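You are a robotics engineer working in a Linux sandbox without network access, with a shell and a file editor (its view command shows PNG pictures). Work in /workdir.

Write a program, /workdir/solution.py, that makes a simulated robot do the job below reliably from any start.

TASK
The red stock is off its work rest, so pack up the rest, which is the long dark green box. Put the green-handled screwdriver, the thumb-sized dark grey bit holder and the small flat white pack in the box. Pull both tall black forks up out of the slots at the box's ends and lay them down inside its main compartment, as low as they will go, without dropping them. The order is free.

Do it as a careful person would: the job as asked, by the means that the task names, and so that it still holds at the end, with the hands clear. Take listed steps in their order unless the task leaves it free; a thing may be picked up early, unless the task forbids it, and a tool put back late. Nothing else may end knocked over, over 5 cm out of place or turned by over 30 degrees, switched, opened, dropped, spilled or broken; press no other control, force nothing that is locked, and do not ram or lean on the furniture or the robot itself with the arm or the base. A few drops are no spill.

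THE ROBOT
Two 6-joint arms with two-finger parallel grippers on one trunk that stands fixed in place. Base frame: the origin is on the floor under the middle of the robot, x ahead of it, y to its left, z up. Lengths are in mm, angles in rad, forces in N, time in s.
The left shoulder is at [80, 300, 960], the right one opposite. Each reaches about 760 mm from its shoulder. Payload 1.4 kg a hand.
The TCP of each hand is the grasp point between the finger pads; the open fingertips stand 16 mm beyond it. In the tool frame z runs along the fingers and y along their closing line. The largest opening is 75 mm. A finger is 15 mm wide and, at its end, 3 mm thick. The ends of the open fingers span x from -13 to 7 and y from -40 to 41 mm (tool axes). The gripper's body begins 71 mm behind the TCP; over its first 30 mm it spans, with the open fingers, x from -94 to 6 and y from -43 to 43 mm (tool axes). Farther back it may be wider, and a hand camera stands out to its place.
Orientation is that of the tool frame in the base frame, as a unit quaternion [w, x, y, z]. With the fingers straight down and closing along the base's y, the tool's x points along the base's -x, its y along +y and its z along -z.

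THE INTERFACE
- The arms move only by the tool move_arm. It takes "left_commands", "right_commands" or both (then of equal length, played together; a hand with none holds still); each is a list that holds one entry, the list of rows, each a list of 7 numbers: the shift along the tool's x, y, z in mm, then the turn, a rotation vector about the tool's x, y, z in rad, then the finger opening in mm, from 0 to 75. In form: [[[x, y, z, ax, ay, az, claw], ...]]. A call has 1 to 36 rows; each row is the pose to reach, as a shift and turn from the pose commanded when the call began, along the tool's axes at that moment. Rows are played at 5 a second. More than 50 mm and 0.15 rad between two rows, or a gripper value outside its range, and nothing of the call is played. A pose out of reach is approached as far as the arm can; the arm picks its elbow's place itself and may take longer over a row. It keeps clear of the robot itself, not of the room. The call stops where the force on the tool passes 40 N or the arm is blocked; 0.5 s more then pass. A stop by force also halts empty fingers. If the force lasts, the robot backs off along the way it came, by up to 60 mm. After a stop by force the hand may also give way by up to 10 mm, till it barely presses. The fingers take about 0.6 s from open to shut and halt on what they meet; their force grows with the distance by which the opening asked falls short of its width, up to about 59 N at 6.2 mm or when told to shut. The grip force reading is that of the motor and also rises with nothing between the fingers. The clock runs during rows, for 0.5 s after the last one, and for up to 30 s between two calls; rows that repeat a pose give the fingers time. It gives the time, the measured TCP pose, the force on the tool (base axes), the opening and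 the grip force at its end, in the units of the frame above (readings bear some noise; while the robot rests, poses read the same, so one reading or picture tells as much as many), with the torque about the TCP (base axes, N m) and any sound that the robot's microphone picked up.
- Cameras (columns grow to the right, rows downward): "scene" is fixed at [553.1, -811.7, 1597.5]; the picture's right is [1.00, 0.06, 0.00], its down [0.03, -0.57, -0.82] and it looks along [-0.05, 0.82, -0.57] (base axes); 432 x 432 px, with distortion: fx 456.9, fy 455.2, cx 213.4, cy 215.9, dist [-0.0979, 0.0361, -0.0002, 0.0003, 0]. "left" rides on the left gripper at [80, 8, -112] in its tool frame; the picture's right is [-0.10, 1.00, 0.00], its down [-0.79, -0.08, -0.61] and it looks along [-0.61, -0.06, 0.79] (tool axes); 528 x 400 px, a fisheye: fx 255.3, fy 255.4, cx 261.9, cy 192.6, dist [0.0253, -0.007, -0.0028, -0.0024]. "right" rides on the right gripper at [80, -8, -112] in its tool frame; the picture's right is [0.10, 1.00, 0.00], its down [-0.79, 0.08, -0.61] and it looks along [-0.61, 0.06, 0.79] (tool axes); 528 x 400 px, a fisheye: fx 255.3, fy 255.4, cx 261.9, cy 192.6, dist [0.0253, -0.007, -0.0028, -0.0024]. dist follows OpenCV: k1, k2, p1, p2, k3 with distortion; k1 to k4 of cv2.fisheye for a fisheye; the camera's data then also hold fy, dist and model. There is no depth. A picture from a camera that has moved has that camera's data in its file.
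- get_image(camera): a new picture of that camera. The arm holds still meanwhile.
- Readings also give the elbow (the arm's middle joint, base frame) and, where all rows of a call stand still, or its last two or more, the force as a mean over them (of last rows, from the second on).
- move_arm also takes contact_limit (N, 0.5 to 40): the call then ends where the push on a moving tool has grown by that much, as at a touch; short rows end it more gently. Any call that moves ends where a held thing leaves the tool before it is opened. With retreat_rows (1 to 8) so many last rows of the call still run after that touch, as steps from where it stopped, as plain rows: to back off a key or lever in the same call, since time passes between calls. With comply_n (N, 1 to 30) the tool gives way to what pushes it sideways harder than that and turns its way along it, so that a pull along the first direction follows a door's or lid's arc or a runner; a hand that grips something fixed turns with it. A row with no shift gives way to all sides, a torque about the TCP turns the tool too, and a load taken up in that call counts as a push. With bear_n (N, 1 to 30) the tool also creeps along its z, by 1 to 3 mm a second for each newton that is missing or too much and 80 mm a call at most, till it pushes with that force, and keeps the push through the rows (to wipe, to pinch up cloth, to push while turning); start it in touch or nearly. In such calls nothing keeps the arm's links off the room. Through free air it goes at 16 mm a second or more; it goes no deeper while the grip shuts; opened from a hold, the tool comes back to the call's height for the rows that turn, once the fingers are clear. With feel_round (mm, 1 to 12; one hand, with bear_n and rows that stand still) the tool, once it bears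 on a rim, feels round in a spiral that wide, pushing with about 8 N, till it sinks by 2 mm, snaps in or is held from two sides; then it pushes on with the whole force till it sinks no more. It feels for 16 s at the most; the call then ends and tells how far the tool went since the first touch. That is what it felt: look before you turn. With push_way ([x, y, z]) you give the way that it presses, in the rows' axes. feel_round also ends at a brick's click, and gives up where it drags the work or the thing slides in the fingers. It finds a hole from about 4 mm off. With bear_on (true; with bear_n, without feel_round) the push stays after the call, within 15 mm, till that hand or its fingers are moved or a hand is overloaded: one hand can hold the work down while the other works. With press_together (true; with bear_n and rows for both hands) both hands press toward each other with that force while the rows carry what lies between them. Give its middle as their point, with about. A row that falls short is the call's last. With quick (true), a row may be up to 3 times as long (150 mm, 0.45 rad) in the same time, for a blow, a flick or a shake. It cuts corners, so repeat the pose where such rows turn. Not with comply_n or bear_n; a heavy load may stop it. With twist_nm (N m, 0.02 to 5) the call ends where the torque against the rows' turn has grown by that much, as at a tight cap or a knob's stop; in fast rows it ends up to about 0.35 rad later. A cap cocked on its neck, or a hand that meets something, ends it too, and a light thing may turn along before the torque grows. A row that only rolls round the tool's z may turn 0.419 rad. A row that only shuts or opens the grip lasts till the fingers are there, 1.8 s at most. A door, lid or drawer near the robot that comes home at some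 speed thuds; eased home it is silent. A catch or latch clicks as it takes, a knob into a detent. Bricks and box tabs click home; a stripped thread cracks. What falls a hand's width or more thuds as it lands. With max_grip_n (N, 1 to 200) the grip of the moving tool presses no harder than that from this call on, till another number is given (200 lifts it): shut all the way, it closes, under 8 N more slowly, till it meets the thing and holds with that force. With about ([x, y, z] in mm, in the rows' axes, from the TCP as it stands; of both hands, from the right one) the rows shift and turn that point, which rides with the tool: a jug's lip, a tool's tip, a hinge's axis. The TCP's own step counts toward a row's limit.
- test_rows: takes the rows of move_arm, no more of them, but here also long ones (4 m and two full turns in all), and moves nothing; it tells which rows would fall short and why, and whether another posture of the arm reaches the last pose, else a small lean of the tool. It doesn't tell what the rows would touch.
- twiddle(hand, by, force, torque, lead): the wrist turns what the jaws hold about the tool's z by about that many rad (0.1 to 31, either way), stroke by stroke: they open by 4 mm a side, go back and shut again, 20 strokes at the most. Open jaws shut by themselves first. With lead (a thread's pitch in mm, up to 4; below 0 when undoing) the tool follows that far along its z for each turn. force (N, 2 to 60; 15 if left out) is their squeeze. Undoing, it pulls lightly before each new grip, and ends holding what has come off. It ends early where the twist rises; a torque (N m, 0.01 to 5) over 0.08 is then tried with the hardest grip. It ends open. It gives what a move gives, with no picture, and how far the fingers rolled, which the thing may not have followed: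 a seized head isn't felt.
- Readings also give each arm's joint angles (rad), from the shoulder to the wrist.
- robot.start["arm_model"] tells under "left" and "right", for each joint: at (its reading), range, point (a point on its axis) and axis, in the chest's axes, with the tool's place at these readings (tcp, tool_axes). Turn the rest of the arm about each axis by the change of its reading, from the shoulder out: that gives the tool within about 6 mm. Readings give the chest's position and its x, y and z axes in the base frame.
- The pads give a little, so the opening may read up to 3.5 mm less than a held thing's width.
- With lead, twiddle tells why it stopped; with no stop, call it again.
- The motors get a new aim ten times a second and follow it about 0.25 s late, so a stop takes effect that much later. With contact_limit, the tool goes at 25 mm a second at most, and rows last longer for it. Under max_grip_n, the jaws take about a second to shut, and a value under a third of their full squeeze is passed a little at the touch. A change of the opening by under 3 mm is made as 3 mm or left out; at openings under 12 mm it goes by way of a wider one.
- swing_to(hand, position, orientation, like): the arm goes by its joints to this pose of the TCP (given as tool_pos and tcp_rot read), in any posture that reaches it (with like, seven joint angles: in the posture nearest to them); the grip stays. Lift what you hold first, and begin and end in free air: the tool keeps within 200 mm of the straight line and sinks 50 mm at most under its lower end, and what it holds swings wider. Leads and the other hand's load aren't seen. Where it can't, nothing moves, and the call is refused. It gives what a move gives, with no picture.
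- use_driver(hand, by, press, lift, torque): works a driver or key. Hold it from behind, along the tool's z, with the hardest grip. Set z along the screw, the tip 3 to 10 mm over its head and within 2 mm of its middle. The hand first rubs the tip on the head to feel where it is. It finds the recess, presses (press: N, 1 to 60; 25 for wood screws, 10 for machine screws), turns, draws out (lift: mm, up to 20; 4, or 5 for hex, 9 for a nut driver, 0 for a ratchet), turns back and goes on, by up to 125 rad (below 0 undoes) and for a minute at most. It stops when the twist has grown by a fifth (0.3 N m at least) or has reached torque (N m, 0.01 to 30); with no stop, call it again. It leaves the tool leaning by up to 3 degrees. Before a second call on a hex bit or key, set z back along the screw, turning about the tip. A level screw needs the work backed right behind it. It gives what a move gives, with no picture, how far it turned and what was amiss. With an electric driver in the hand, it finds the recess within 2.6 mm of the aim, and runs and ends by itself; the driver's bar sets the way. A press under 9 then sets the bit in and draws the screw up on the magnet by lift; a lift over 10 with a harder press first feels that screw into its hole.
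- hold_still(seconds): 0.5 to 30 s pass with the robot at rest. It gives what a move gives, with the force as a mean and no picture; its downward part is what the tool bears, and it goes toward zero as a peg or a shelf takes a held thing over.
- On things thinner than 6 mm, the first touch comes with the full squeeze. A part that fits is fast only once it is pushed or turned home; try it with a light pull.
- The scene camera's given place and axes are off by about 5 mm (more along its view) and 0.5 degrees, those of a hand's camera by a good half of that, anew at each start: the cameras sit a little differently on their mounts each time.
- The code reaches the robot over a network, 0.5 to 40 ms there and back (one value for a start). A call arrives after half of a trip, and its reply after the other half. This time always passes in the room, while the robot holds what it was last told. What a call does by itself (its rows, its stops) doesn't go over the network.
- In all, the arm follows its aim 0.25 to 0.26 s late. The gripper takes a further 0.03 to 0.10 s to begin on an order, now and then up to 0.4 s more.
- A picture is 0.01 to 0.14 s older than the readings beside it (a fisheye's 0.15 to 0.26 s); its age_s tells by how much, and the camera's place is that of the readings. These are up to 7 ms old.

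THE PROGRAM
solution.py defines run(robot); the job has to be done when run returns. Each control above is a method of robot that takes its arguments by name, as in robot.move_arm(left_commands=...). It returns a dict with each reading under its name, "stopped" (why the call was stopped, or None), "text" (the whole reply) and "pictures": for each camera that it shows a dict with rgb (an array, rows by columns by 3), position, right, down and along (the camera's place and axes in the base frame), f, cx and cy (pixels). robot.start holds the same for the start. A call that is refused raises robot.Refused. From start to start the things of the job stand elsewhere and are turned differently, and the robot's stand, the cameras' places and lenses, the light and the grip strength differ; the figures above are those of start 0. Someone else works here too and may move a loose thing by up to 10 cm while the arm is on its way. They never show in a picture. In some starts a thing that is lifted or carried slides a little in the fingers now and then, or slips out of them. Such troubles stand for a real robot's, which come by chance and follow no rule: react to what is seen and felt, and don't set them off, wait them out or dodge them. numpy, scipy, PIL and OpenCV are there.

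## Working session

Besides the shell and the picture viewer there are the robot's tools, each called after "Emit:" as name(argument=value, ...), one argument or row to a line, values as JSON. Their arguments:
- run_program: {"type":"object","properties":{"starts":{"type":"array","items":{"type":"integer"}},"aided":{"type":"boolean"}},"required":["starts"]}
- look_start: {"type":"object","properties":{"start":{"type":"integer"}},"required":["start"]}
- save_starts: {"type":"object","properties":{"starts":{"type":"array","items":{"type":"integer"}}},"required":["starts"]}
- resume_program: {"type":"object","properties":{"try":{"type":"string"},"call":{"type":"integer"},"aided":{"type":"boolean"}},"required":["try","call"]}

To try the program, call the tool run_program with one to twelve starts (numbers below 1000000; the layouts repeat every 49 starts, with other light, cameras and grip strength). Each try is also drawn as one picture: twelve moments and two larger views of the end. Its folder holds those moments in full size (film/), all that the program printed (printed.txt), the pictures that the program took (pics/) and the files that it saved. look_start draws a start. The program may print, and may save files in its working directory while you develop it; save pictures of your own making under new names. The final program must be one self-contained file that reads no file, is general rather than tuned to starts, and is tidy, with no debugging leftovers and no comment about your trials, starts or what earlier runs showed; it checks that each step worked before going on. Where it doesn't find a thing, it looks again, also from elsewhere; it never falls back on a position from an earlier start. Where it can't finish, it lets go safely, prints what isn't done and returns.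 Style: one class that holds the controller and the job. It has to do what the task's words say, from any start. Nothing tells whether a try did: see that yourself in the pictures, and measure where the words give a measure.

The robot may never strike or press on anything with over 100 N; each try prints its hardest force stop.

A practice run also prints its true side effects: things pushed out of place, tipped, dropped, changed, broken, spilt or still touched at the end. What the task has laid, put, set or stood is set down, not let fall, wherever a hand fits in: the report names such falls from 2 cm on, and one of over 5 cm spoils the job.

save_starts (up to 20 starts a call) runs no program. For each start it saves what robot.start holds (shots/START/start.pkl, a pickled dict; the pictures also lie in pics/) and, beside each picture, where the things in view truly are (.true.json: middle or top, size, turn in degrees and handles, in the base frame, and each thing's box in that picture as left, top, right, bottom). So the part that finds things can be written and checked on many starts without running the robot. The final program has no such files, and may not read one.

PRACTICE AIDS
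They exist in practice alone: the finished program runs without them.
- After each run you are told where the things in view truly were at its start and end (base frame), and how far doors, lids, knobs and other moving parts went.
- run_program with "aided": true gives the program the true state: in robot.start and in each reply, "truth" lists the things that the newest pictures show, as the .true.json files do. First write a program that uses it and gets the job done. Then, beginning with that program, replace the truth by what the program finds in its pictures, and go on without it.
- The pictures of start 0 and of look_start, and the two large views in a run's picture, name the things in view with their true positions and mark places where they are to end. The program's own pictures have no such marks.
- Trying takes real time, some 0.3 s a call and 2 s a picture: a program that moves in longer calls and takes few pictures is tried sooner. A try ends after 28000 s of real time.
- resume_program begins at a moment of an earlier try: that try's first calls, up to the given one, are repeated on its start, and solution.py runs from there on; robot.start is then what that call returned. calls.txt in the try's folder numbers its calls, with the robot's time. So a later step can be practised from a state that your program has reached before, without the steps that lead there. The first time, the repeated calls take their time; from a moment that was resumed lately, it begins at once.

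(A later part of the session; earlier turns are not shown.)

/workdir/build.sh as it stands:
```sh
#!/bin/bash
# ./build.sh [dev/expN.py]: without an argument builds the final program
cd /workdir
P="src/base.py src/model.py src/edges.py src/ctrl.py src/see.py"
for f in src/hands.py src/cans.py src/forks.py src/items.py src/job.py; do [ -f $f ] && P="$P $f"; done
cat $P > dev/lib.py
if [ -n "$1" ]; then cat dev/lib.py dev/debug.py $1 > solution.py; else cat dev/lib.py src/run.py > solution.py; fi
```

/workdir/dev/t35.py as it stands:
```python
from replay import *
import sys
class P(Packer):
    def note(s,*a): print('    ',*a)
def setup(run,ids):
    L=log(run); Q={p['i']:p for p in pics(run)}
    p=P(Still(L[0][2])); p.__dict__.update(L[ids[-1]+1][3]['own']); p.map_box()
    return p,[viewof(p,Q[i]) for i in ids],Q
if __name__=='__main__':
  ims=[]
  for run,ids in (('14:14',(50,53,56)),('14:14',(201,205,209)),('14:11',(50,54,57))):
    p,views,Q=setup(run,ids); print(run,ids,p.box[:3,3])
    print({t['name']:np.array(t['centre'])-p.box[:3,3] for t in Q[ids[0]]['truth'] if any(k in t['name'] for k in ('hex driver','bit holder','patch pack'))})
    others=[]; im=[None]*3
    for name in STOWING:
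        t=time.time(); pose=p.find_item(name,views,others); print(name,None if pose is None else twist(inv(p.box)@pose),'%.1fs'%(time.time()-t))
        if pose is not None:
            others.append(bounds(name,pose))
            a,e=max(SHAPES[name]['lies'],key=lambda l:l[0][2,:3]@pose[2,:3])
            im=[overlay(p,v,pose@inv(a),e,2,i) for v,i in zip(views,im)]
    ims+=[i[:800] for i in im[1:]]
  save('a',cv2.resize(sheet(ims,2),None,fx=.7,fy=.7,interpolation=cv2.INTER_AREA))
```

```bash
cd /workdir && cat src/hands.py src/cans.py src/items.py src/job.py src/run.py
```

```text
    # Taking and putting

    def holder(self, name):
        return next((hand for hand, (thing, _) in self.held.items() if thing == name), None)

    def approach(self, hand, target, opening):
        """Goes to where the way into a tight place begins, and gives that way."""
        way = self.way_out(hand, target, opening)[::-1]
        self.go(hand, way[0])
        return way

    def withdraw(self, hand, least=4):
        self.follow(hand, self.way_out(hand, self.pose(hand), self.width(hand), least)[1:], give_up=40)

    def take(self, hand, name, pose, grasp, opening, locate):
        """Closes a hand on a thing, after a last look at it from close by."""
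        self.grip(hand, opening)
        way = self.approach(hand, pose @ grasp, opening)
        seen = locate([self.look(hand)])
        way = seen @ inv(pose) @ way
        if norm((way[-1] - pose @ grasp)[:3, 3]) > 12:
            raise Trouble('it is no longer where it was')
        if not self.follow(hand, way[1:]) or self.settle(hand, way[-1]) > 7:
            raise Trouble('the hand does not get to it')
        width = self.grip(hand, 0, max_grip_n=200 if name in FORKS else 30)
        if not -6 < width - np.ptp(SHAPES[name]['outer'] @ grasp[:3, 1]) < 3:
            self.grip(hand, opening)
            raise Trouble('the fingers did not close on it')
        self.held[hand] = name, grasp

    def lower(self, hand, target, within):
        """Brings a held thing down into the box, once it is seen that the box is still there."""
        name, way = self.held[hand][0], self.approach(hand, target, self.width(hand))
        views = [self.look(hand), self.look('scene')]
        self.check_hold(hand)
        self.check_box(views)
        if name in FORKS and self.locate_held(hand, views) > 8:
            raise Trouble('it has slid in the fingers')
        self.follow(hand, way[1:])
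        miss = self.settle(hand, way[-1])
        self.check_hold(hand)
        self.note('lowered', miss)
        if miss > within + 8 * self.snags[name]:
            self.snags[name] += 1
            raise Trouble('something is in the way in the box')

    def release(self, hand, opening):
        """Eases the grip, so that the thing settles between the fingers, then opens. Tells where the thing is."""
        pose = self.pose(hand) @ inv(self.held.pop(hand)[1])
        self.follow(hand, self.pose(hand)[None], self.width(hand) + 4)
        self.grip(hand, opening)
        return pose

    def set_aside(self, name):
        """Puts what could not be packed down on a free part of the bench, as flat as the hand allows."""
        hand = self.holder(name)
        load, opening = self.load(hand), self.width(hand) + 20

        def poses(X):
            T = self.site @ shift(*X[:, :2].T) @ turn('z', X[:, 2]) @ turn('y', X[:, 3]) @ DOWN @ turn('z', X[:, 4])
            return shift(z=self.box[2, 3] - apply(T, load)[..., 2].min(1)) @ T

        def score(X):
            points = apply(poses(X), load)
            to_edge = apply(inv(self.site), points)[..., 0] - STRIP[..., 0].min()
            clear = np.minimum(self.distance(points + [0, 0, 20], ['strip']) - 10, to_edge).min(1)
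            return (fitness(*self.room(hand, poses(X), opening, skip=['strip'])) + fitness(clear, 9)
                    - points[..., 2].max(1) + self.box[2, 3])

        X, value = search(score, (-330, -300, -1.5, -1.5, -2), (-150, 200, 1.5, 0.3, 2), 240, 30)
        self.note('aside', value, X)
        way = self.approach(hand, poses(X[None])[0], opening)
        self.follow(hand, way[1:])
        self.settle(hand, way[-1])
        self.blocks[name] = bounds(name, self.release(hand, opening))
        self.withdraw(hand)

    # Making room

    def best_tool(self, poses, score, low, high):
        """The hand that does best, and the tool's pose for it."""
        found = {hand: search(lambda X: score(hand, X), low, high, 240, 30) for hand in SIDE}
        hand = max(found, key=lambda hand: found[hand][1])
        self.note('tool', hand, found[hand][1], found[hand][0])
        if found[hand][1] < -60:
            raise Trouble('no hand gets to it')
        self.park(OTHER[hand])
        return hand, poses(found[hand][0][None])[0]

    def draw_can(self, name, distance):
        """Grips a can and draws it along the floor, base first."""
        pose = self.box @ self.packed[name]
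        place = pose @ shift(z=-distance)
        attitude = shift(*-pose[:3, 3]) @ pose

        def grasps(X):
            flip, along, about, lean, depth = X.T
            tool = turn('z', np.arctan2(pose[1, 2], pose[0, 2]) + np.pi * np.floor(flip)) @ turn('x', about) @ turn('y', lean)
            return shift(z=along) @ inv(attitude) @ tool @ DOWN @ shift(3, 0, -depth)

        def score(hand, X):
            value = fitness(*self.room(hand, np.array([pose, place])[:, None] @ grasps(X), 75.0)).min(0)
            return value - 0.03 * abs(X[:, 1]) - 0.3 * X[:, 4]

        self.map_box(name)
        hand, grasp = self.best_tool(grasps, score, (0, -55, -1, -1, 0), (1.99, 35, 1, 1, 8))
        self.map_box()
        self.take(hand, name, pose, grasp, 75.0, lambda views: self.refind(name, pose, views))
        goal = shift(*(place - pose)[:3, 3]) @ self.pose(hand)
        self.follow(hand, between(self.pose(hand), goal, 6)[1:], give_up=25)
        self.settle(hand, goal)
        self.where('can')
        self.packed[name] = inv(self.box) @ self.release(hand, 75)
        self.map_box()
        self.withdraw(hand)
        self.look_after(name, (15, 25, 0.2))

    def roll_can(self, name, distance, lever):
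        """Pushes a can toward the box's left end with the closed fingertips, `lever` of the way to its near end."""
        pose, (half, radius) = self.packed[name], CANS[name][-1]
        frame = self.box @ shift(*pose[:3, 3]) @ turn('z', np.arctan(pose[1, 2] / pose[0, 2]))

        def touches(X):
            heading, tilt, roll, along, height = X.T
            T = shift(along, 0, height) @ turn('z', heading) @ turn('y', -tilt) @ DOWN @ turn('z', roll) @ shift(3, 0, -16)
            x, y, z = np.moveaxis(apply(T, np.concatenate(hand_parts(0.0))), -1, 0)
            ahead = np.where((abs(z) < radius) & (abs(x) < half + 8), y + np.sqrt(abs(radius ** 2 - z ** 2)), -radius)
            first = np.arange(len(X)), ahead.argmax(1)
            return shift(y=-ahead[first]) @ T, abs(z[first]) + 0.3 * abs(along + lever * half)

        def score(hand, X):
            T, off = touches(X)
            return fitness(*self.room(hand, frame @ shift(y=[[-10], [distance]]) @ T, 0.0)).min(0) - off

        self.map_box(name)
        hand, touch = self.best_tool(lambda X: touches(X)[0], score, (-2, 0, -2.5, 15 - half, -12), (1.5, 1.2, 2.5, 0, 5))
        self.map_box()
        self.grip(hand, 0)
        stroke = frame @ shift(y=np.r_[-10, np.linspace(0, distance, 7)]) @ touch
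        way = self.approach(hand, stroke[0], 0.0)
        seen = self.refind(name, self.box @ pose, [self.look(hand)])
        way, stroke = (shift(*(seen - self.box @ pose)[:3, 3]) @ path for path in (way, stroke))
        if not self.follow(hand, way[1:]) or self.settle(hand, way[-1]) > 11:
            raise Trouble('the hand does not get to it')
        self.follow(hand, stroke[1:], give_up=20)
        self.where('can')
        self.packed[name] = inv(self.box) @ self.pose(hand) @ inv(frame @ touch) @ self.box @ pose
        self.map_box()
        self.withdraw(hand)
        self.grip(hand, 75)
        if not self.look_after(name, (15, 30, 0.4)):
            raise Trouble('it is not to be seen in the box')

    def make_room(self):
        """Shifts the cans a little toward the box's left end, so that the forks can lie flat beside them."""
        def left(name):
            return CAN_SHIFT - norm((self.packed[name] - self.kept[name])[:2, 3])

        if len(self.kept) < len(CANS) or self.kept['oil can'][1, 2] > -0.8:
            raise Trouble('the cans do not lie so that they can be shifted')
        if left('oil can') > 8:
            self.draw_can('oil can', left('oil can'))
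        for _ in range(4):
            pose, (_, radius) = self.packed['degreaser'], CANS['degreaser'][-1]
            short = -apply(pose, SHAPES['degreaser']['dense'])[:, 1].min()
            gap = np.hypot(*apply(inv(pose) @ self.packed['oil can'], SHAPES['oil can']['outer'])[:, :2].T).min() - radius
            turned = np.arccos(abs(pose[:3, 2] @ self.kept['degreaser'][:3, 2]) - 1e-9)
            self.note('room', short, gap, left('degreaser'), turned / DEG)
            distance = min(short + 2, gap, left('degreaser') + 2, 36)
            if distance < 6.5:
                return
            self.roll_can('degreaser', distance, 0.65 if turned < 14 * DEG else 0.25)

    # The small things

    def plan_item(self, hand, name, pose, room, place=None):
        """Chooses a place on the box's floor where the hand gets low enough, unless a place is given, and the grasp,
        unless the thing is held already."""
        points, swollen = SHAPES[name]['outer'], ndimage.maximum_filter(self.ground, 5)
        attitude = shift(*-pose[:3, 3]) @ pose
        lowest = FLOOR - apply(attitude, points)[:, 2].min()
        upright, grasp = abs(pose[2, 2]) > 0.7, self.held.get(hand, (name, None))[1]
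        level = np.arctan2(*pose[1::-1, 0 if upright else 2])
        stride = np.pi / 2 if name == 'pack' else 1e-3 if upright else np.pi

        def poses(X):
            heading, pitch, lean, along, depth, x, y, yaw, tilt_x, tilt_y, fall = X.T
            yaw = yaw * np.sign(heading)
            heading = level + stride * np.floor(heading / stride)
            tool = turn('z', heading) @ turn('x', lean * (stride == np.pi)) @ turn('y', -pitch) @ DOWN
            held = shift(z=along) @ inv(attitude) @ tool @ shift(3, 0, -depth)
            held = held if grasp is None else grasp + 0 * held
            rest = turn('x', tilt_x) @ turn('y', tilt_y) @ turn('z', yaw - heading) @ attitude
            rest[:, :3, 3] = np.c_[x, y, FLOOR + fall - apply(rest, points)[..., 2].min(1)]
            return held, rest if place is None else place + 0 * rest, np.ptp(held[:, :3, 1] @ points.T, axis=1)

        def score(X):
            held, rest, width = poses(X)
            value = fitness(*self.room(hand, self.box @ rest @ held, width + 14, skip=['strip', name]))
            if grasp is None:
                value += fitness(*self.room(hand, pose @ held, width + 26, skip=['strip', name]))
                value -= 0.1 * abs(X[:, 3]) + 0.5 * X[:, 4]
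            spots = apply(rest, points)
            under = swollen[cells(spots)]
            value -= 2 * np.maximum(under - spots[..., 2], 0).max(1) + 40 * (under > 30).mean(1)
            if place is None and name == 'screwdriver':
                value -= 0.3 * np.maximum(70 - spots[:, points[:, 2] < 50, 0].min(1), 0)
            tipped = abs(np.arcsin(0.999 * rest[:, 2, 2]) - np.arcsin(0.999 * attitude[2, 2]))
            return value - (rest[:, 2, 3] - lowest) - 20 * tipped

        low, high = np.array([(-2 * np.pi, 2 * np.pi), (-1.1, 1.1), (-0.5, 0.5), ITEMS[name], (0, 7), *room, (-0.3, 2.6),
                              (-0.8, 0.8), (-0.8, 0.8), (1, 28)]).T
        X, value = search(score, low, high, 320, 50)
        held, rest, width = (each[0] for each in poses(X[None]))
        self.note('item', name, hand, value, X * [57.3, 57.3, 57.3, 1, 1, 1, 1, 57.3, 57.3, 57.3, 1])
        return {'hand': hand, 'rest': rest, 'grasp': held, 'width': width, 'value': value}

    def choose_item_plan(self, name, pose):
        """The first good plan over the rooms and hands, or else the best one."""
        holder, plans = self.holder(name), []
        for room in ROOMS[name]:
            between_y = pose[1, 3] + 2 * (self.box[1, 3] + np.mean(room[1]))
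            for hand in [holder] if holder else sorted(SIDE, key=lambda hand: -SIDE[hand] * between_y):
                plans.append(self.plan_item(hand, name, pose, room))
                if plans[-1]['value'] > -19:
                    return plans[-1]
            if max(plan['value'] for plan in plans) > -30:
                break
        return max(plans, key=lambda plan: plan['value'])

    def relay_spot(self, name):
        """A thing's pose when it is moved along the bench, without being turned, to a free spot that both arms reach."""
        pose = self.lying[name]
        x = self.site[0, 3] - 215
        places = [shift(x - pose[0, 3], y - pose[1, 3], 1) @ pose for y in (-40, 0, -80, 40, -120, 80)]
        others = [block for thing, block in self.blocks.items() if thing in ITEMS and thing != name]
        return max(places, key=lambda T: min([70] + [block_distance(*block, T[:3, 3]) for block in others]))

    def move_item(self, name, plan):
        hand = plan['hand']
        if plan['value'] < -110:
            raise Trouble('no hand can carry it there')
        if not self.holder(name):
            self.park(OTHER[hand])
            self.take(hand, name, self.lying[name], plan['grasp'], plan['width'] + 26,
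                      lambda views: self.refind(name, self.lying[name], views))
            del self.blocks[name]
            self.withdraw(hand)
        self.lower(hand, self.box @ plan['rest'] @ plan['grasp'], 14)
        self.release(hand, plan['width'] + 14)
        self.follow(hand, self.pose(hand) @ shift(z=[-12]))

    def pack_item(self, name):
        if name not in self.lying:
            self.find_items(name)
        pose, spot = self.lying[name], self.relay_spot(name)
        plan = self.choose_item_plan(name, pose)
        if (plan['value'] < -35 and not self.holder(name) and abs(pose[1, 3]) > 125
                and self.choose_item_plan(name, spot)['value'] > plan['value'] + 10):
            hand = 'left' if pose[1, 3] > 0 else 'right'
            self.move_item(name, self.plan_item(hand, name, pose, ANYWHERE, inv(self.box) @ spot))
            self.blocks[name] = bounds(name, spot)
            self.withdraw(hand)
            self.find_items(name)
            plan = self.choose_item_plan(name, self.lying[name])
        self.move_item(name, plan)
        self.packed[name] = plan['rest']
        self.map_box()
        self.withdraw(plan['hand'])

    # The job

    def survey(self):
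        """Finds the box, calibrates the arms and finds what is kept in the box."""
        self.find_box()
        self.blocks = {'strip': (self.box @ shift(-220), np.array([85, 400, 55])),
                       'left end': (self.box @ shift(0, 700), np.array([300, 350, 100])),
                       'right end': (self.box @ shift(0, -750), np.array([300, 350, 100]))}
        for hand in SIDE:
            self.grip(hand, 75)
            self.play(hand, [shift(-15, 0, max(BENCH + 110 - self.pose(hand)[2, 3], 0)) @ self.pose(hand)])
        self.park('right')
        views = self.calibrate()
        self.site = self.box
        self.find_cans([view for view, eye in zip(views, inv(self.box) @ self.eyes(views)) if eye[0, 3] > -340])
        self.kept = dict(self.packed)

    def recover(self):
        """Gets both hands into free air after a step has failed, and forgets where loose things were seen."""
        for hand in SIDE:
            if self.held.get(hand, [None])[0] in CANS:
                self.release(hand, 75)
            if self.room(hand, self.pose(hand), self.width(hand), self.load(hand))[0] < 15:
                self.withdraw(hand, 2)
        self.lying = {name: pose for name, pose in self.lying.items() if self.holder(name)}

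    def find_fallen(self, name):
        """Looks whether what has slipped out of the fingers is back in its slot, or has come to lie in the box."""
        pose = self.fallen.pop(name)
        if name in FORKS:
            edges = moved(SLOTS[name], SHAPES[name]['edges'])
            _, share = self.fit([self.look('scene')], self.box, edges[edges[:, 0, 2] > RIM], (3, 3, 2, 0, 0, 0.005))
            self.note('back in slot', share)
            if share > 0.35:
                self.standing[name] = SLOTS[name]
                return
            self.standing.pop(name, None)
        if rounded(*pose[:2, 3], 133, 292, 50) < 0:
            self.packed[name] = pose
            if not self.look_after(name, (100, 100, np.pi)):
                del self.packed[name]

    def pack(self, name):
        if name in self.fallen:
            self.find_fallen(name)
        if name not in self.packed:
            (self.pack_item if name in ITEMS else self.pack_fork)(name)
            if not self.look_after(name, REACH[name]):
                print(f'{name}: it was set down in the box, but does not show there')

    def attempt(self, what, step, tries):
        for k in range(tries):
            try:
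                if k:
                    self.recover()
                step()
                return True
            except (Trouble, self.robot.Refused, ValueError, cv2.error) as trouble:
                print(f'{what}: {trouble}')
        return False

    def run(self):
        names = [*ITEMS, *FORKS]
        if self.attempt('survey', self.survey, 3):
            self.attempt('making room', self.make_room, 4)
            for name in names:
                if not self.attempt(name, lambda: self.pack(name), 6) and self.holder(name):
                    if not self.attempt(name, lambda: self.set_aside(name), 3):
                        break
            for hand in SIDE:
                self.attempt(f'{hand} arm', lambda: self.park(hand), 3)
        left_out = [name for name in names if name not in self.packed]
        print('Not packed: ' + ', '.join(left_out) if left_out else 'All is packed.')


def run(robot):
    Packer(robot).run()
```

```bash
cd /workdir && cat src/forks.py; echo -----; cat dev/debug.py dev/exp6.py dev/exp8.py
```

```text
    # The forks

    def resting_places(self, name, way):
        """The lowest poses in the box's empty half, from the near wall to the far one, in which a fork lies with its
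        prongs toward `way` times y; and for each a cost for the height that is likely if it lands a little off."""
        shape, walls = SHAPES[name], distance_field(BOX_HEIGHTS)
        ground, _ = height_map({thing: shift(*GIVE.get(thing, [0])) @ pose for thing, pose in self.packed.items()})
        points = np.r_[shape['outer'], shape['inner']] - [0, 0, FORK_MIDDLE]
        points = points[way * points[:, 1] > 0]
        roll, pitch = np.mgrid[-20:21:2, -18:18.1:1.5].reshape(2, -1) * DEG
        flat = turn('x', -way * np.pi / 2)
        tilts = turn('x', pitch) @ turn('y', roll) @ flat
        rises = np.float32(apply(tilts, points)[..., 2])
        spots = np.stack(np.mgrid[-5:53:CELL, -145:-55:CELL], -1)
        found = {}
        for yaw in np.arange(-12, 13, 3) * DEG:
            under = np.float32(ground[cells(spots[:, :, None] + apply(turn('z', yaw) @ flat, points)[:, :2])])
            heights = np.array([(under - rise).max(-1) for rise in rises])
            tilt, height = heights.argmin(0), heights.min(0)
            costs = np.sqrt(ndimage.gaussian_filter((height + rises.max(1)[tilt] / 2) ** 2, 1.4)) + 20 * abs(yaw)
            for i in range(2, len(spots) - 2, 2):
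                j = costs[i].argmin()
                pose = shift(*spots[i, j], height[i, j]) @ turn('z', yaw) @ tilts[tilt[i, j]] @ shift(z=-FORK_MIDDLE)
                swept = apply(shift(z=8) @ tilted(pose, way, np.arange(0, 40, 12) * DEG), shape['outer'])
                cost = costs[i, j] + 2 * max(3 - field_distance(walls, swept).min(), 0)
                if cost < found.get(i, (np.inf,))[0]:
                    found[i] = cost, pose
        return [np.array([found[i][k] for i in sorted(found)]) for k in (1, 0)]

    def grasp_fitness(self, hand, name, grasps):
        """Whether the pads lie well on a fork, near its middle, the palm clears it, and it can be pulled like that."""
        shape = SHAPES[name]
        pads = apply(grasps, [[-3, 0, 10], [-3, 0, -5]])[:, :, None, ::2]
        inset, inner = (norm(pads - shape[part][:, ::2]).min(-1) for part in ('outer', 'inner'))
        value = 2 * np.minimum((inset * np.sign(9 - inner)).min(1) - 12, 0)
        value += 4 * np.minimum(-70 - apply(grasps, PALM)[..., 0].max(1), 0) - abs(grasps[:, 2, 3] - FORK_MIDDLE) / 30
        if name in self.standing and hand == PULLS[name]:
            taking = self.box @ self.standing[name] @ grasps
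            stages = np.array([taking @ shift(z=-40), taking, shift(z=PULL) @ taking])
            value += fitness(*self.room(hand, stages, 60.0, skip=[name])).min(0)
        return value

    def plan_release(self, hand, name, places, grasp=None):
        """Chooses one of the places, the grasp unless it is given, and the way to lay a fork down.

        No hand fits over a flat fork that far out. So its far edge is set down first; then the jaws open and
        the near edge rides down the lower finger, which goes as deep as the wall allows."""
        rests, costs = places
        way, half = np.sign(rests[0, 1, 2]), np.array(FORKS[name], float)
        flank = half[:half[:, 1].argmax() + 1]

        def poses(X):
            which, up, out, dip, first, last = X[:, :6].T
            rest = self.box @ shift(y=4 * self.snags[name]) @ rests[which.astype(int)]
            held = edge_grasp(up, out, dip) if grasp is None else grasp + 0 * rest
            touch = tilted(rest, way, first) @ held
            crossing = held[:, 2, 3] - (held[:, 0, 3] + 54) * held[:, 2, 2] / held[:, 0, 2]
            edge = shift(-np.interp(crossing, flank[:, 1], flank[:, 0]), way * FORK_THICK / 2, crossing)
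            free = from_twist(np.c_[0 * X[:, :3], X[:, 6:]]) @ touch
            free[:, :3, 3] = (tilted(rest, way, last) @ edge)[:, :3, 3]
            return held, touch, free @ shift(3, -way * 37.5, -16)

        def score(X):
            held, touch, free = poses(X)
            stages = np.array([shift(z=20) @ touch, touch, between(touch, free, 3)[1], free, free @ shift(z=-15)])
            openings = np.array([25, 25, 50, 75, 75])[:, None]
            value = fitness(*self.room(hand, stages, openings, skip=[name])).min(0)
            value += self.grasp_fitness(hand, name, held) if grasp is None else 0
            first, last = X[:, 4:6].T / DEG
            value -= first / 10 + last + 1.5 * np.maximum(last - 12, 0) + 3 * norm(X[:, 6:])
            return value - 2 * costs[X[:, 0].astype(int)]

        low = [0, 40, 22, -30 * DEG, 15 * DEG, 4 * DEG] + [-0.4] * 3
        high = [len(rests) - 0.01, 160, 42, 45 * DEG, 65 * DEG, 50 * DEG] + [0.4] * 3
        X, value = search(score, low, high, 240, 36)
        held, touch, free = (T[0] for T in poses(X[None]))
        self.note('release', name, hand, way, value, X * np.r_[1, 1, 1, [1 / DEG] * 6], apply(rests[int(X[0])], [[0, 0, 100]]))
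        return {'rest': rests[int(X[0])], 'grasp': held, 'touch': touch, 'free': free, 'value': value}

    def pull(self, hand, name, grasp):
        """Takes a fork by its near edge and draws it straight up out of its slot."""
        def locate(views):
            views.append(self.look('scene'))
            self.check_box(views)
            box, share = self.fit(views, self.box, self.rest_edges(), (3, 3, 2, 0, 0, 0.005))
            self.note('slot', share, to_twist(inv(self.box) @ box))
            return box @ self.standing[name]

        self.take(hand, name, self.box @ self.standing[name], grasp, 60.0, locate)
        start = self.pose(hand)
        for _ in range(20):
            risen = self.pose(hand)[2, 3] - start[2, 3]
            if risen > PULL - 6:
                del self.standing[name]
                return
            self.follow(hand, [shift(z=min(risen + 14, PULL)) @ start])
        raise Trouble('it does not come out of its slot')

    def locate_held(self, hand, views):
        """Measures how a fork sits in the fingers, and tells how far that is from what was thought."""
        name, grasp = self.held[hand]
        edges = moved(inv(grasp), SHAPES[name]['edges'])
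        pose, share = self.fit(views, self.pose(hand), edges, (4, 1, 4, 0.01, 0.1, 0.01))
        self.note('held', share, to_twist(inv(self.pose(hand)) @ pose) * np.r_[1, 1, 1, [1 / DEG] * 3])
        self.held[hand] = name, grasp @ inv(pose) @ self.pose(hand)
        return self.miss(hand, pose)

    def hand_over(self, giver, grasp):
        """Passes a fork to the other hand, which takes it by its other edge."""
        taker, (name, given) = OTHER[giver], self.held[giver]
        flip = turn('z', np.pi)

        def poses(X):
            return (self.box @ shift(*X[:, :3].T) @ turn('z', X[:, 3] - SIDE[giver] * np.pi / 2) @ turn('y', X[:, 4])
                    @ turn('x', X[:, 5]) @ shift(z=-FORK_MIDDLE))

        def score(X):
            value, arms = -norm(X[:, :3] - [-40, 0, 150]) / 20, []
            for hand, T, load in ((giver, poses(X) @ given, self.load(giver)), (taker, poses(X) @ flip @ grasp, None)):
                clear, slack = self.room(hand, np.array([T, T @ shift(z=-60)]), 75.0, load)
                value += fitness(clear - 25, slack - 8).min(0)
                arms.append(self.balls(hand, ik(SIDE[hand], T)))
            apart = norm(arms[0][:, :, None] - arms[1][:, None]) - BALLS[:, 4] - BALLS[:, 4:]
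            return value + np.minimum(apart.min((1, 2)) - 40, 0)

        X, value = search(score, (-260, -250, 130, -1, -1, -2), (40, 250, 350, 1, 1, 2), 240, 30)
        self.note('hand over', value, X * np.r_[1, 1, 1, [1 / DEG] * 3])
        meeting = poses(X[None])[0] @ given
        self.go(giver, meeting)
        self.settle(giver, meeting, 4)
        pose = self.pose(giver) @ inv(given) @ flip
        self.blocks[name] = bounds(name, pose)

        def locate(views):
            seen, share = self.fit(views, pose, SHAPES[name]['edges'], (4, 4, 4, 0.02, 0.02, 0.02))
            self.note('offered', share, to_twist(inv(pose) @ seen) * np.r_[1, 1, 1, [1 / DEG] * 3])
            return seen

        self.take(taker, name, pose, grasp, 75.0, locate)
        del self.held[giver]
        for hand in (taker, giver):
            self.play(hand, self.pose(hand)[None])
        self.grip(giver, 75)
        self.follow(giver, self.pose(giver) @ shift(z=[-20, -40, -60, -80]), give_up=40)
        self.blocks[name] = bounds(name, self.pose(taker) @ inv(grasp))
        self.park(giver)
        del self.blocks[name]

    def pack_fork(self, name):
        ways = [self.resting_places(name, way) for way in (1, -1)]
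        ways = [places for places in ways if places[1].min() < min(costs.min() for _, costs in ways) + 20]

        def best(hand, grasp=None):
            return max((self.plan_release(hand, name, places, grasp) for places in ways), key=lambda plan: plan['value'])

        if name not in self.standing and not self.holder(name):
            raise Trouble('it has fallen where it cannot be taken up')
        hand, hopeless = self.holder(name) or PULLS[name], -400
        other = best(OTHER[hand])
        if name in self.standing:
            self.park(OTHER[hand])
            plan = best(hand)
            grasp = plan['grasp']
            if max(plan['value'], other['value']) < hopeless:
                raise Trouble('no hand can lay it in the box')
            if plan['value'] < other['value'] - 14:
                X, _ = search(lambda X: self.grasp_fitness(hand, name, edge_grasp(*X.T)), (60, 30, 0), (160, 42, 0.6))
                grasp = edge_grasp(*X)
            self.pull(hand, name, grasp)
        self.locate_held(hand, [self.look(hand), self.look('scene')])
        plan = best(hand, self.held[hand][1])
        if plan['value'] < other['value'] - 22:
            self.hand_over(hand, other['grasp'])
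            hand = OTHER[hand]
            self.locate_held(hand, [self.look(hand), self.look('scene')])
            plan = best(hand, self.held[hand][1])
        if plan['value'] < hopeless:
            raise Trouble('no hand can lay it in the box')
        self.lower(hand, plan['touch'], 22)
        self.where('fork')
        del self.held[hand]
        self.follow(hand, between(self.pose(hand), plan['free'], 7)[1:], 75, give_up=25)
        self.settle(hand, plan['free'], 4)
        self.follow(hand, plan['free'] @ shift(z=[-8, -16]))
        self.packed[name] = plan['rest']
        self.map_box()
        self.withdraw(hand)
-----


import builtins, copy, pickle, time, traceback
LOG = open('debug.txt', 'w') if __name__ != 'mock' else None


def dprint(*a):
    builtins.print(*a, file=LOG, flush=True)


def print(*a):
    builtins.print(*a)
    if LOG: dprint('!!', *a)


np.set_printoptions(precision=1, suppress=True, linewidth=200)


class Debug(Packer):
    def __init__(self, robot):
        self.log = [('start', {}, robot.start, None)]
        self.clock = time.time()
        self.notes = {}
        super().__init__(robot)

    def call(self, name, **arguments):
        reply = super().call(name, **arguments)
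        self.log.append((name, arguments, reply, dict(last={a: b for a, b in self.state.items() if a not in ('pictures', 'truth')},
                        error={h: e.copy() for h, e in self.error.items()}, box=self.box.copy(), blocks=dict(self.blocks), own=self.own())))
        head = '%3d %4.0fs' % (len(self.log) - 1, time.time() - self.clock)
        if name == 'move_arm':
            h = 'left' if 'left_commands' in arguments else 'right'
            odd = [l for l in reply['text'].split('\n') if not l.startswith(('time', 'left_', 'right_', 'chest', 'left joints', 'right joints'))]
            dprint(head, h[0], 'n', len(arguments[h + '_commands'][0]), 'at', (inv(self.box) @ self.pose(h))[:3, 3], 'q', np.round(self.joints(h) / DEG), 'F', reply[h + '_wrist_force'],
                  'w', reply[h + '_grip_width'], reply[h + '_grip_force'], reply['stopped'] or '', odd or '')
        else:
            dprint(head, name, arguments)
        return reply

    def own(self):
        return copy.deepcopy({k: v for k, v in self.__dict__.items() if k not in ('robot', 'state', 'log', 'clock', 'notes', 'field', 'ground')})

    def restore(self, skip=0):
        """takes over the own state of the logged run that has these very readings, from `skip` pictures later"""
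        import glob, os
        for f in sorted(glob.glob('/workdir/runs/*/calls.txt'), reverse=True):
            folder = os.path.dirname(f)
            if not any(k in folder for k in RESUME): continue
            x = pickle.load(open(folder + '/log.pkl', 'rb'))
            for i, (n, _, r, _) in enumerate(x):
                if n != 'get_image' and abs(r.get('time', -9) - self.state['time']) < 0.3 and all(
                        np.allclose(r[h + '_joint angles'], self.state[h + '_joint angles'], atol=0.01) for h in SIDE):
                    self.log = x[:i + 1]
                    self.__dict__.update(x[min(i + 1 + skip, len(x) - 1)][3]['own'])
                    self.lag = x[min(i + 1, len(x) - 1)][3]['own']['lag']
                    self.map_box()
                    builtins.print('restored', folder, i)
                    return
        raise RuntimeError('no log found')

    def peek(self, hand, *names):
        if hand: self.look(hand)
        self.look('scene')
        self.where(*names)

    def where(self, *names):
        truth = next((r['truth'] for _, _, r, _ in self.log[::-1] if r.get('truth')), None)
        if not truth: return
        box = np.array(self.truth('range box')['centre']) * [1, 1, 0] + [0, 0, 900]
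        for t in truth:
            if any(n in t['name'] for n in names):
                dprint('   = %-20s' % t['name'], np.array(t['centre']) - (box if 'box' not in t['name'] else 0), {k: t[k] for k in ('yaw', 'tilt', 'foot_top_z', 'now') if k in t})

    def note(self, name, *values):
        self.notes.setdefault(name, []).append((len(self.log) - 1,) + values)
        if name != 'candidate' or values[1] > 0.35: dprint('   #', name, *values)

    def truth(self, name):
        for _, _, reply, _ in self.log[::-1]:
            for t in reply.get('truth') or []:
                if name in t['name']:
                    return t

    def dump(self):
        pickle.dump(self.log, open('log.pkl', 'wb'))
        pickle.dump(self.notes, open('notes.pkl', 'wb'))


RESUME, SKIP = [], 0


def run(robot):
    p = Debug(robot)
    try:
        if robot.start['time'] > 1:
            p.restore(SKIP)
            p.survey = lambda: None
        p.run()
    except Exception:
        print(traceback.format_exc()[-700:])
    builtins.print('tops', [(p.truth(n) or {}).get('foot_top_z') for n in ('wide rest', 'narrow rest')], '%.0f s real' % (time.time() - p.clock))
    p.dump()
RESUME, SKIP = [], 0
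FAULTS = {(680, 110): {'tip bit holder', 'tip pack', 'slot wide fork'},
          (630, -40): {'moved screwdriver', 'moved pack', 'moved bit holder', 'box', 'slot narrow fork'},
          (680, -90): {'inbox pack', 'inbox screwdriver', 'stuck narrow fork'},
          (680, 160): {'tip bit holder', 'tip pack', 'tip screwdriver', 'inbox wide fork'},
          (680, 10): set()}


class Faulty(Debug):
    def fault(self, what):
        if what in self.faults:
            self.faults.remove(what)
            print('>> injected', what)
            return True

    def lose(self, hand):
        self.grip(hand, min(self.width(hand) + 30, 75))
        name = self.held[hand][0]
        if name in FORKS:
            self.play(hand, [self.pose(hand) @ shift(z=-70)])
        else:
            self.play(hand, [shift(z=30) @ self.pose(hand)])
        self.grip(hand, 0)
        self.check_hold(hand)

    def withdraw(self, hand, least=4):
        name = self.held.get(hand, [''])[0]
        if self.fault('tip ' + name):
            T = self.pose(hand)
            self.play(hand, [shift(z=25) @ T])
            if name != 'screwdriver':
                self.play(hand, [shift(z=25) @ T @ (turn('x', 0.55) if name == 'pack' else turn('y', 0.6))])
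            self.lose(hand)
        super().withdraw(hand, least)

    def follow(self, hand, path, *a, **k):
        name = self.held.get(hand, [''])[0]
        if name in self.standing and self.pose(hand)[2, 3] - (self.box @ self.standing[name] @ self.held[hand][1])[2, 3] > 25 and self.fault('slot ' + name):
            self.lose(hand)
        return super().follow(hand, path, *a, **k)

    def lower(self, hand, target, within):
        name = self.held[hand][0]
        if 'stuck ' + name in self.faults:
            raise Trouble('injected')
        if self.fault('inbox ' + name):
            way = self.approach(hand, target, self.width(hand))
            self.follow(hand, way[1:len(way) * 2 // 3])
            self.lose(hand)
        super().lower(hand, target, within)

    def take(self, hand, name, pose, grasp, opening, locate):
        if self.fault('moved ' + name):
            self.lying[name] = pose = shift(10, -60 if name == 'screwdriver' else 45) @ pose
        super().take(hand, name, pose, grasp, opening, locate)

    def pack_fork(self, name):
        if self.fault('box'):
            self.box = self.box @ shift(-15, -25) @ turn('z', 0.03)
        super().pack_fork(name)


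def run(robot):
    p = Faulty(robot)
    p.faults = set(FAULTS.get(tuple(round(v) for v in p.truth('range box')['centre'][:2]), ()))
    try:
        p.run()
    except Exception:
        print(traceback.format_exc()[-700:])
    builtins.print('tops', [(p.truth(n) or {}).get('foot_top_z') for n in ('wide rest', 'narrow rest')], '%.0f s real' % (time.time() - p.clock))
    p.dump()
```

```bash
cd /workdir && ls runs | tail -12; for d in runs/022_start14 runs/022_start9; do n=$(grep -n "pack: the hand does not get" $d/debug.txt | head -1 | cut -d: -f1); echo $d $n; sed -n "$((n-22)),$((n+2))p" $d/debug.txt | cut -c1-230; done
```

```text
020_start127
020_start128
020_start130
020_start135
021_start126
021_start132
021_start138
021_start166
022_start11
022_start14
022_start5
022_start9
runs/022_start14 416
332  684s get_image {'camera': 'left'}
333  687s l n 18 at [-429.4  279.5  264.7] q [-25. -25.  85.  80.  90.   0.] F [1.3, -0.6, 1.5] w 32.3 0.0  
334  688s get_image {'camera': 'scene'}
   # candidate pack 0.92 [-188. -258.] [-189.7 -254.2   -0.2    0.     0.   135.3] [0. 0. 1.]
   # candidate pack 0.54 [-188. -258.] [-183.9 -257.7    0.3    0.     0.   135.1] [1. 0. 0.]
   # item pack left -3.670373875081239 [258.1  40.6 -28.1  16.9   0.  -58.2  86.6   0.4   0.2   2.1   1. ]
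335  704s l n 3 at [-430.1  279.   264.2] q [-25. -25.  85.  80.  90.   0.] F [-0.7, 0.5, -1.8] w 40.3 0.1  
336  711s l n 25 at [-210.4 -232.9  134.3] q [48. 44. 41. 48. 94.  3.] F [-5.7, 5.8, -3.3] w 40.3 0.1  
337  711s hold_still {'seconds': 0.7}
338  712s get_image {'camera': 'left'}
   # refind pack 0.8461538461538461 [ 1.6  1.9  0.   0.   0.  -0.4]
339  713s l n 4 at [-210.8 -238.6  112.8] q [48. 44. 46. 44. 94.  2.] F [2.6, -2.5, 2.5] w 40.3 0.1  
340  713s l n 3 at [-210.3 -241.8  112.5] q [48. 44. 46. 44. 93.  2.] F [-0.6, 0.1, -0.6] w 40.3 0.1  
341  714s l n 4 at [-205.7 -243.4   90.1] q [48. 45. 49. 41. 93.  2.] F [-4.6, 4.4, -1.7] w 40.3 0.1  
342  715s l n 3 at [-199.7 -246.7   83.1] q [47. 46. 50. 38. 92.  2.] F [0.1, 0.6, 1.3] w 40.3 0.2  
343  715s l n 3 at [-199.5 -247.8   69. ] q [47. 47. 50. 37. 91.  1.] F [-4.4, 3.8, -1.0] w 40.3 0.1  
344  716s l n 3 at [-194.9 -252.6   61.9] q [47. 50. 46. 39. 91.  1.] F [-6.0, 6.3, -2.9] w 40.3 0.0  
345  716s l n 4 at [-193.3 -252.7   51.1] q [47. 54. 41. 43. 91.  1.] F [1.3, -1.3, 1.8] w 40.3 0.0  
346  717s l n 4 at [-191.5 -254.    42.7] q [47. 58. 35. 46. 91.  1.] F [-5.3, 4.3, -1.9] w 40.3 0.0  
347  718s l n 2 at [-194.1 -253.1   33.2] q [47. 58. 36. 46. 91.  1.] F [-9.5, 8.5, -3.7] w 40.3 0.0  
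348  718s l n 2 at [-192.3 -254.8   41.7] q [47. 58. 33. 48. 91.  1.] F [1.5, -2.5, 1.7] w 40.3 0.0  
349  719s l n 2 at [-194.5 -252.4   29.1] q [47. 58. 35. 47. 91.  1.] F [4.0, -4.4, 0.6] w 40.3 0.0  
!! pack: the hand does not get to it
350  722s l n 4 at [-197.  -247.1   35.5] q [47. 54. 44. 42. 91.  1.] F [5.7, -5.7, 1.8] w 40.3 0.1  
351  723s l n 4 at [-197.3 -245.4   49.1] q [46. 50. 48. 39. 90.  2.] F [4.2, -4.7, 0.9] w 40.3 0.0  
runs/022_start9 549
442  851s hold_still {'seconds': 0.7}
443  852s get_image {'camera': 'left'}
444  854s l n 18 at [-432.5  227.6  261.3] q [-26. -26.  86.  79.  89.  -0.] F [2.3, -0.7, 4.1] w 0.0 32.7  
445  855s get_image {'camera': 'scene'}
   # candidate pack 0.82 [-197. -213.] [-202.5 -214.4   -0.2   -0.    -0.  -159.5] [0. 0. 1.]
   # item pack left -6.058431933442692 [-140.2   44.1   28.3   16.7    4.3  -54.    78.1   -0.7    0.1    2.7    1. ]
446  871s l n 3 at [-432.3  227.3  261.3] q [-26. -26.  86.  79.  89.  -0.] F [-0.1, -0.4, 2.0] w 39.9 0.0  
447  874s l n 22 at [-242.2 -223.8  133.2] q [ 54.  44.  38.  72. 135.  62.] F [0.7, 0.2, 0.9] w 39.9 0.1  
448  875s hold_still {'seconds': 0.7}
449  875s get_image {'camera': 'left'}
   # refind pack 0.9230769230769231 [ 4.3  2.3  0.1  0.  -0.   0.4]
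450  876s l n 4 at [-234.8 -227.5  119.9] q [ 54.  48.  36.  72. 136.  63.] F [-4.1, 5.4, -2.7] w 39.9 0.1  
451  877s l n 4 at [-227.7 -223.   107.8] q [ 53.  50.  33.  74. 136.  63.] F [-3.7, 4.0, -2.8] w 39.9 0.0  
452  878s l n 3 at [-222.5 -222.    99.8] q [ 52.  51.  34.  73. 136.  63.] F [-0.9, 1.0, 1.8] w 39.9 0.0  
453  879s l n 4 at [-216.6 -219.7   76.6] q [ 52.  53.  36.  71. 136.  63.] F [-3.3, 4.1, -1.9] w 39.9 0.1  
454  880s l n 2 at [-214.8 -220.9   70.3] q [ 51.  53.  37.  69. 135.  62.] F [-1.6, 0.6, -1.1] w 39.9 0.1  
455  880s l n 3 at [-212.1 -220.7   65.6] q [ 51.  54.  36.  69. 135.  63.] F [-0.6, -0.3, 1.0] w 39.9 0.1  
456  881s l n 4 at [-209.5 -219.6   47.5] q [ 50.  56.  34.  71. 133.  63.] F [1.0, -2.0, 1.7] w 39.9 0.1  
457  882s l n 3 at [-208.1 -219.4   37.3] q [ 49.  59.  31.  73. 131.  63.] F [-0.1, -0.8, 1.4] w 39.9 0.0  
458  882s l n 2 at [-207.6 -219.3   37.1] q [ 49.  59.  30.  73. 130.  63.] F [0.8, -1.4, 0.9] w 39.9 0.0  
459  883s l n 2 at [-208.9 -219.5   34.5] q [ 49.  59.  32.  72. 130.  63.] F [6.3, -7.6, 2.8] w 39.9 0.1  
460  883s l n 2 at [-209.  -219.3   31.6] q [ 49.  58.  33.  71. 130.  63.] F [0.0, -0.6, -0.4] w 39.9 0.1  
!! pack: the hand does not get to it
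461  886s l n 4 at [-213.4 -218.3   40. ] q [ 50.  55.  38.  69. 130.  63.] F [5.8, -6.9, 0.6] w 39.9 0.2  
462  887s l n 4 at [-213.6 -218.5   60.4] q [ 49.  53.  37.  70. 130.  64.] F [9.3, -10.4, 4.0] w 39.9 0.2  
```

```bash
cd /workdir && cat dev/common.py dev/replay.py dev/t76.py dev/mockrun.py
```

```text
import pickle, json, glob, os, numpy as np, cv2
def starts():
    return sorted(int(os.path.basename(p)) for p in glob.glob('/workdir/shots/*') if os.path.exists(p+'/start.pkl'))
def load(s):
    d=pickle.load(open(f'/workdir/shots/{s}/start.pkl','rb'))
    T={}
    for c in ['scene','left','right']:
        for t in json.load(open(f'/workdir/shots/{s}/pics/000_{c}.true.json'))['things']:
            T.setdefault(t['name'],t)
    return d,T
def save(name,rgb):
    cv2.imwrite(f'/workdir/view/{name}.png',np.ascontiguousarray(rgb[...,::-1]))
def up(rgb,k):
    return cv2.resize(rgb,None,fx=k,fy=k,interpolation=cv2.INTER_CUBIC)
def sheet(ims,n):
    h=max(i.shape[0] for i in ims); w=max(i.shape[1] for i in ims)
    rows=(len(ims)+n-1)//n
    o=np.zeros((rows*h,n*w,3),np.uint8)
    for k,i in enumerate(ims):
        o[k//n*h:k//n*h+i.shape[0],k%n*w:k%n*w+i.shape[1]]=i
    return o
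def label(im,t):
    im=np.ascontiguousarray(im).copy()
    cv2.putText(im,str(t),(5,20),0,0.6,(255,255,0),2); return im
def rundir(n):
    n,_,s=str(n).partition(':'); return sorted(glob.glob(f'/workdir/runs/{int(n):03d}_'+(f'start{s}' if s else '*')))[0]
def log(n): return pickle.load(open(rundir(n)+'/log.pkl','rb'))
def pics(n):
    L=pickle.load(open(rundir(n)+'/log.pkl','rb')); o=[]
    for i,(name,k,r,x) in enumerate(L):
        if name=='get_image':
            c=k['camera']; p=dict(r['pictures'][c]); p.update(i=i,cam=c,state=x['last'],truth=r.get('truth')); o.append(p)
    return o
def gam(im,g=0.6): return (255*(im/255.)**g).astype(np.uint8)
def grid(im,x0,y0,sx,sy,step=20):
    im=np.ascontiguousarray(im).copy()
    for x in range(-1000,1400,step):
        u=int(round((x-x0)/sx))
        if 0<=u<im.shape[1]: im[::4,u]=(255,0,0); cv2.putText(im,str(x),(u+1,10),0,0.35,(255,255,0))
        u=int(round((x-y0)/sy))
        if 0<=u<im.shape[0]: im[u,::4]=(255,0,0); cv2.putText(im,str(x),(0,u-1),0,0.35,(255,255,0))
    return im
import time
from common import *
from lib import *
np.set_printoptions(precision=1,suppress=True,linewidth=200)
class Still:
    """answers get_image from given pictures"""
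    def __init__(s,start): s.start=start; s.pics=start['pictures']
    def hold_still(s,**k): return {}
    def get_image(s,camera): return dict(pictures={camera:s.pics[camera]})
def viewof(p,pic):
    p.state=pic['state']; p.robot.pics={pic['cam']:pic}; return p.look(pic['cam'])
def show(p):
    for c,w in p.error.items(): print('  ',c,w[:6]/DEG,'mount',w[6:9],w[9:]/DEG)
def twist(T): return to_twist(T)*[1,1,1,1/DEG,1/DEG,1/DEG]
def overlay(p,v,pose,edges,k=2,im=None,col=(255,0,0),g=.6):
    im=up(gam(v['rgb'],g),k) if im is None else im
    px,out,seen=silhouette(v,inv(p.eyes([v])[0])@pose,edges)
    for u in ((px[seen]+.5)*k-.5): cv2.circle(im,tuple(np.round(u).astype(int).tolist()),k//2,col,-1)
    return im
def tint(v):
    im=gam(v['rgb']).copy(); im[v['mask']==0,0]=160; return im
from t74 import *
TN={'wide fork':'wide rest fork','narrow fork':'narrow rest fork','pack':'white patch pack','bit holder':'grey bit holder'}
for run in sys.argv[1:]:
    L=log(run); Q={p['i']:p for p in pics(run)}; B=np.array(next(t for t in L[0][2]['truth'] if 'range box' in t['name'])['centre'])*[1,1,0]+[0,0,900]
    def first(name): 
        k=next((i for i,l in enumerate(L) if l[3] and name in l[3]['own']['packed']),None); return [i for i in range(k,len(L)) if L[i][0]=='get_image']
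    for name in TN:
        ids=first(name); i=ids[name in FORKS]
        for tag,j in (('is  ',i),('none',first('screwdriver')[0])):
            p=P(Still(L[0][2])); p.__dict__.update(L[i][3]['own']); out=[]
            p.note=lambda *a:out.append(a); v=viewof(p,Q[j]); p.vantage=lambda *a:v
            if tag=='none' and name not in FORKS: p.packed[name]=shift(-60,-120,38)
            p.look_after(name,REACH[name]); tr=[t for k in ids[:3] for t in Q[k]['truth'] if t['name']==TN[name]]
            print(run,'%-12s'%name,tag,'%.2f'%out[0][2],out[0][3].round(),*(['true',np.array(tr[0]['centre'])-B] if tag!='none' else []),end=' | ')
        print()
import sys,os; sys.path.insert(0,'/workdir/dev')
from mock import *
from t26 import lying,truepose
g={'__name__':'mock'}; exec(compile(open('/workdir/solution.py').read(),'/workdir/solution.py','exec'),g)
V=os.environ.get('V')
class M(g['Debug']):
    def find_box(p): p.box=shift(*p.truth('range box')['centre'][:2],900)
    def calibrate(p):
        for h in SIDE: p.park(h)
        return [dict(camera='left',q=PARKED,mount=np.eye(4))]
    def find_cans(p,v): p.packed={'degreaser':lying(24.8,1.6,26,26),'oil can':lying(4,116,-93,30.5)}; p.map_box()
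    def look(p,c): return None
    def where(p,*a): pass
    def check_box(p,v): pass
    def move_item(p,name,plan):
        super().move_item(name,plan); p.moved={name:p.box@plan['rest']}
    def look_after(p,name,reach):
        loose=name in FORKS; m=apply(p.packed[name],[[0,0,100*loose]])[0]
        hand=min(SIDE,key=lambda h:norm((inv(p.box)@p.pose(h))[:3,3]-m))
        p.vantage(hand,(-120,m[1]+SIDE[hand]*20,260+30*loose),m)
        if name=='degreaser':
            p.k=getattr(p,'k',0)+1; p.packed[name]=lying(20,21,16,26) if p.k==1 else lying(17,36,10,26)
        if name=='screwdriver': p.packed[name]=lying(88,-130,90,12.5)
        p.map_box(); return True
    moved={}; rng=np.random.default_rng(1)
    def find_item(p,name,views):
        if name in p.moved: return p.moved[name]
        T=truepose(name,{t['name']:t for t in p.robot.start['truth']})
        if os.environ.get('LIE') and name!='screwdriver': return shift(*T[:2,3],900)@turn('z',p.rng.uniform(-3,3))@SHAPES[name]['lies'][1][0]
        return p.box@shift(-232,172,12.5)@turn('z',167.5*DEG)@turn('y',np.pi/2) if name=='screwdriver' else T
    def refind(p,name,pose,views): return pose
    def fit(p,views,pose,*a,**k): return pose,1.
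    def hunt(p,views,pose,*a,**k): return pose
    def grip(p,hand,opening,**k):
        w=super().grip(hand,opening,**k)
        if opening==0 and k: w=p.state[hand+'_grip_width']=p.expect
        return w
    def take(p,hand,name,pose,grasp,*a):
        p.expect=np.ptp(SHAPES[name]['outer']@grasp[:3,1])-1; return super().take(hand,name,pose,grasp,*a)
    def call(p,name,**k):
        r=g['Packer'].call(p,name,**k); return r
    def follow(p,hand,path,*a,**k):
        c,s=p.room(hand,np.array(path),p.width(hand),p.load(hand),['strip'])
        if V: print('   follow',hand,np.round(c).astype(int),'slack %.0f'%s.min(),'%.0fs'%(time.time()-p.clock))
        return super().follow(hand,path,*a,**k)
    def peek(p,*a): pass
    def make_room(p):
        if not os.environ.get('NC'): return super().make_room()
        p.packed={'degreaser':lying(14,32,14,26),'oil can':lying(4,152,-93,30.5)}; p.map_box()
    def pack(p,name):
        if name in ITEMS or not os.environ.get('NF'): super().pack(name)
    def lower(p,hand,*a):
        if p.held[hand][0] in os.environ.get('FAIL',''): raise g['Trouble']('injected')
        return super().lower(hand,*a)
    def dump(p): print('%.0fs'%(time.time()-p.clock))
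import time
g['Debug']=M
for n in sys.argv[1:]: print('START',n); g['run'](Mock(int(n)))
```

```bash
cd /workdir/dev && cat t74.py | head -30; cd /workdir && ./build.sh dev/exp6.py && cd dev && time OMP_NUM_THREADS=1 python3 t76.py 21:126 21:138 20:127 2>&1 | tail -20; cd ..; grep -h "look after" runs/02[12]_*/debug.txt | awk '{n=$4; if ($5 !~ /^[-0-9]/) {n=n $5; v=$6} else v=$5; printf "%s %.2f\n", n, v}' | sort | awk '{a[$1]=a[$1] " " $2} END {for (k in a) print k, a[k]}'
```

```text
from t35 import *
def forkviews(run):
    L=log(run); out={}
    for name in FORKS:
        k=next((i for i,l in enumerate(L) if l[3] and name in l[3]['own']['packed']),None)
        if k: out[name]=[i for i in range(k,len(L)) if L[i][0]=='get_image'][:3]
    return out
if __name__=='__main__':
  ims=[]
  for run in sys.argv[1:]:
    for name,ids in forkviews(run).items():
        Q={p['i']:p for p in pics(run)}
        ims+=[label(gam(Q[i]['pictures']['rgb'] if 'pictures' in Q[i] else Q[i]['rgb'],.55),f'{run} {i}') for i in ids[1:2]]
  save('a',sheet(ims,2))
21:126 wide fork    is   0.34 [  18. -117.   25.] true [  22. -115.   24.] | 21:126 wide fork    none 0.14 [ -46. -101.   24.] | 
21:126 narrow fork  is   0.22 [  15. -116.   51.] true [  20. -116.   49.] | 21:126 narrow fork  none 0.00 [  44. -128.   50.] | 
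21:126 pack         is   0.33 [-34.  51.  30.] true [-44.  70.  37.] | 21:126 pack         none 0.00 [ -65. -105.   37.] | 
21:126 bit holder   is   0.00 [-65. 143.  38.] true [-69. 144.  38.] | 21:126 bit holder   none 0.00 [ -68. -111.   38.] | 
21:138 wide fork    is   0.57 [  48. -109.   37.] true [  51. -108.   40.] | 21:138 wide fork    none 0.09 [  12. -124.   35.] | 
21:138 narrow fork  is   0.33 [  27. -125.   73.] true [  52. -115.   48.] | 21:138 narrow fork  none 0.07 [  8. -88.  73.] | 
21:138 pack         is   0.00 [-43. 108.  37.] true [-54. 105.  37.] | 21:138 pack         none 0.00 [ -77. -102.   37.] | 
21:138 bit holder   is   0.00 [-59. 150.  38.] true [-64. 149.  38.] | 21:138 bit holder   none 0.00 [ -44. -120.   38.] | 
20:127 wide fork    is   0.40 [  21. -117.   25.] true [  26. -113.   24.] | 20:127 wide fork    none 0.00 [  29. -118.   24.] | 
20:127 narrow fork  is   0.35 [  33. -131.   49.] true [  38. -113.   49.] | 20:127 narrow fork  none 0.07 [ 20. -87.  73.] | 
20:127 pack         is   0.58 [-46.  86.  37.] true [-44.  75.  37.] | 20:127 pack         none 0.00 [ -78. -132.   37.] | 
20:127 bit holder   is   0.00 [-26. 167.  38.] true [-37. 145.  38.] | 20:127 bit holder   none 0.00 [ -44. -108.   38.] | 
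narrowfork  0.09 0.12 0.30 0.35 0.49
bitholder  0.00 0.00 0.22 0.37 0.38 0.39 0.39 0.39
pack  0.81 0.81 0.85 0.96
oilcan  0.49 0.58 0.59 0.60 0.60 0.60 0.67 0.71
widefork  0.15 0.27 0.33 0.33 0.39 0.43 0.55
degreaser  0.27 0.36 0.44 0.45 0.53 0.55 0.56 0.61 0.62 0.65 0.65 0.67 0.68 0.70 0.70 0.70 0.70 0.71 0.72 0.73 0.77 0.77 0.79 0.79 0.80 0.82 0.83
screwdriver  0.24 0.27 0.30 0.31 0.33 0.33 0.33 0.34 0.35 0.37 0.38 0.40 0.42 0.45
real	1m8.704s
user	1m3.615s
sys	0m4.935s
```

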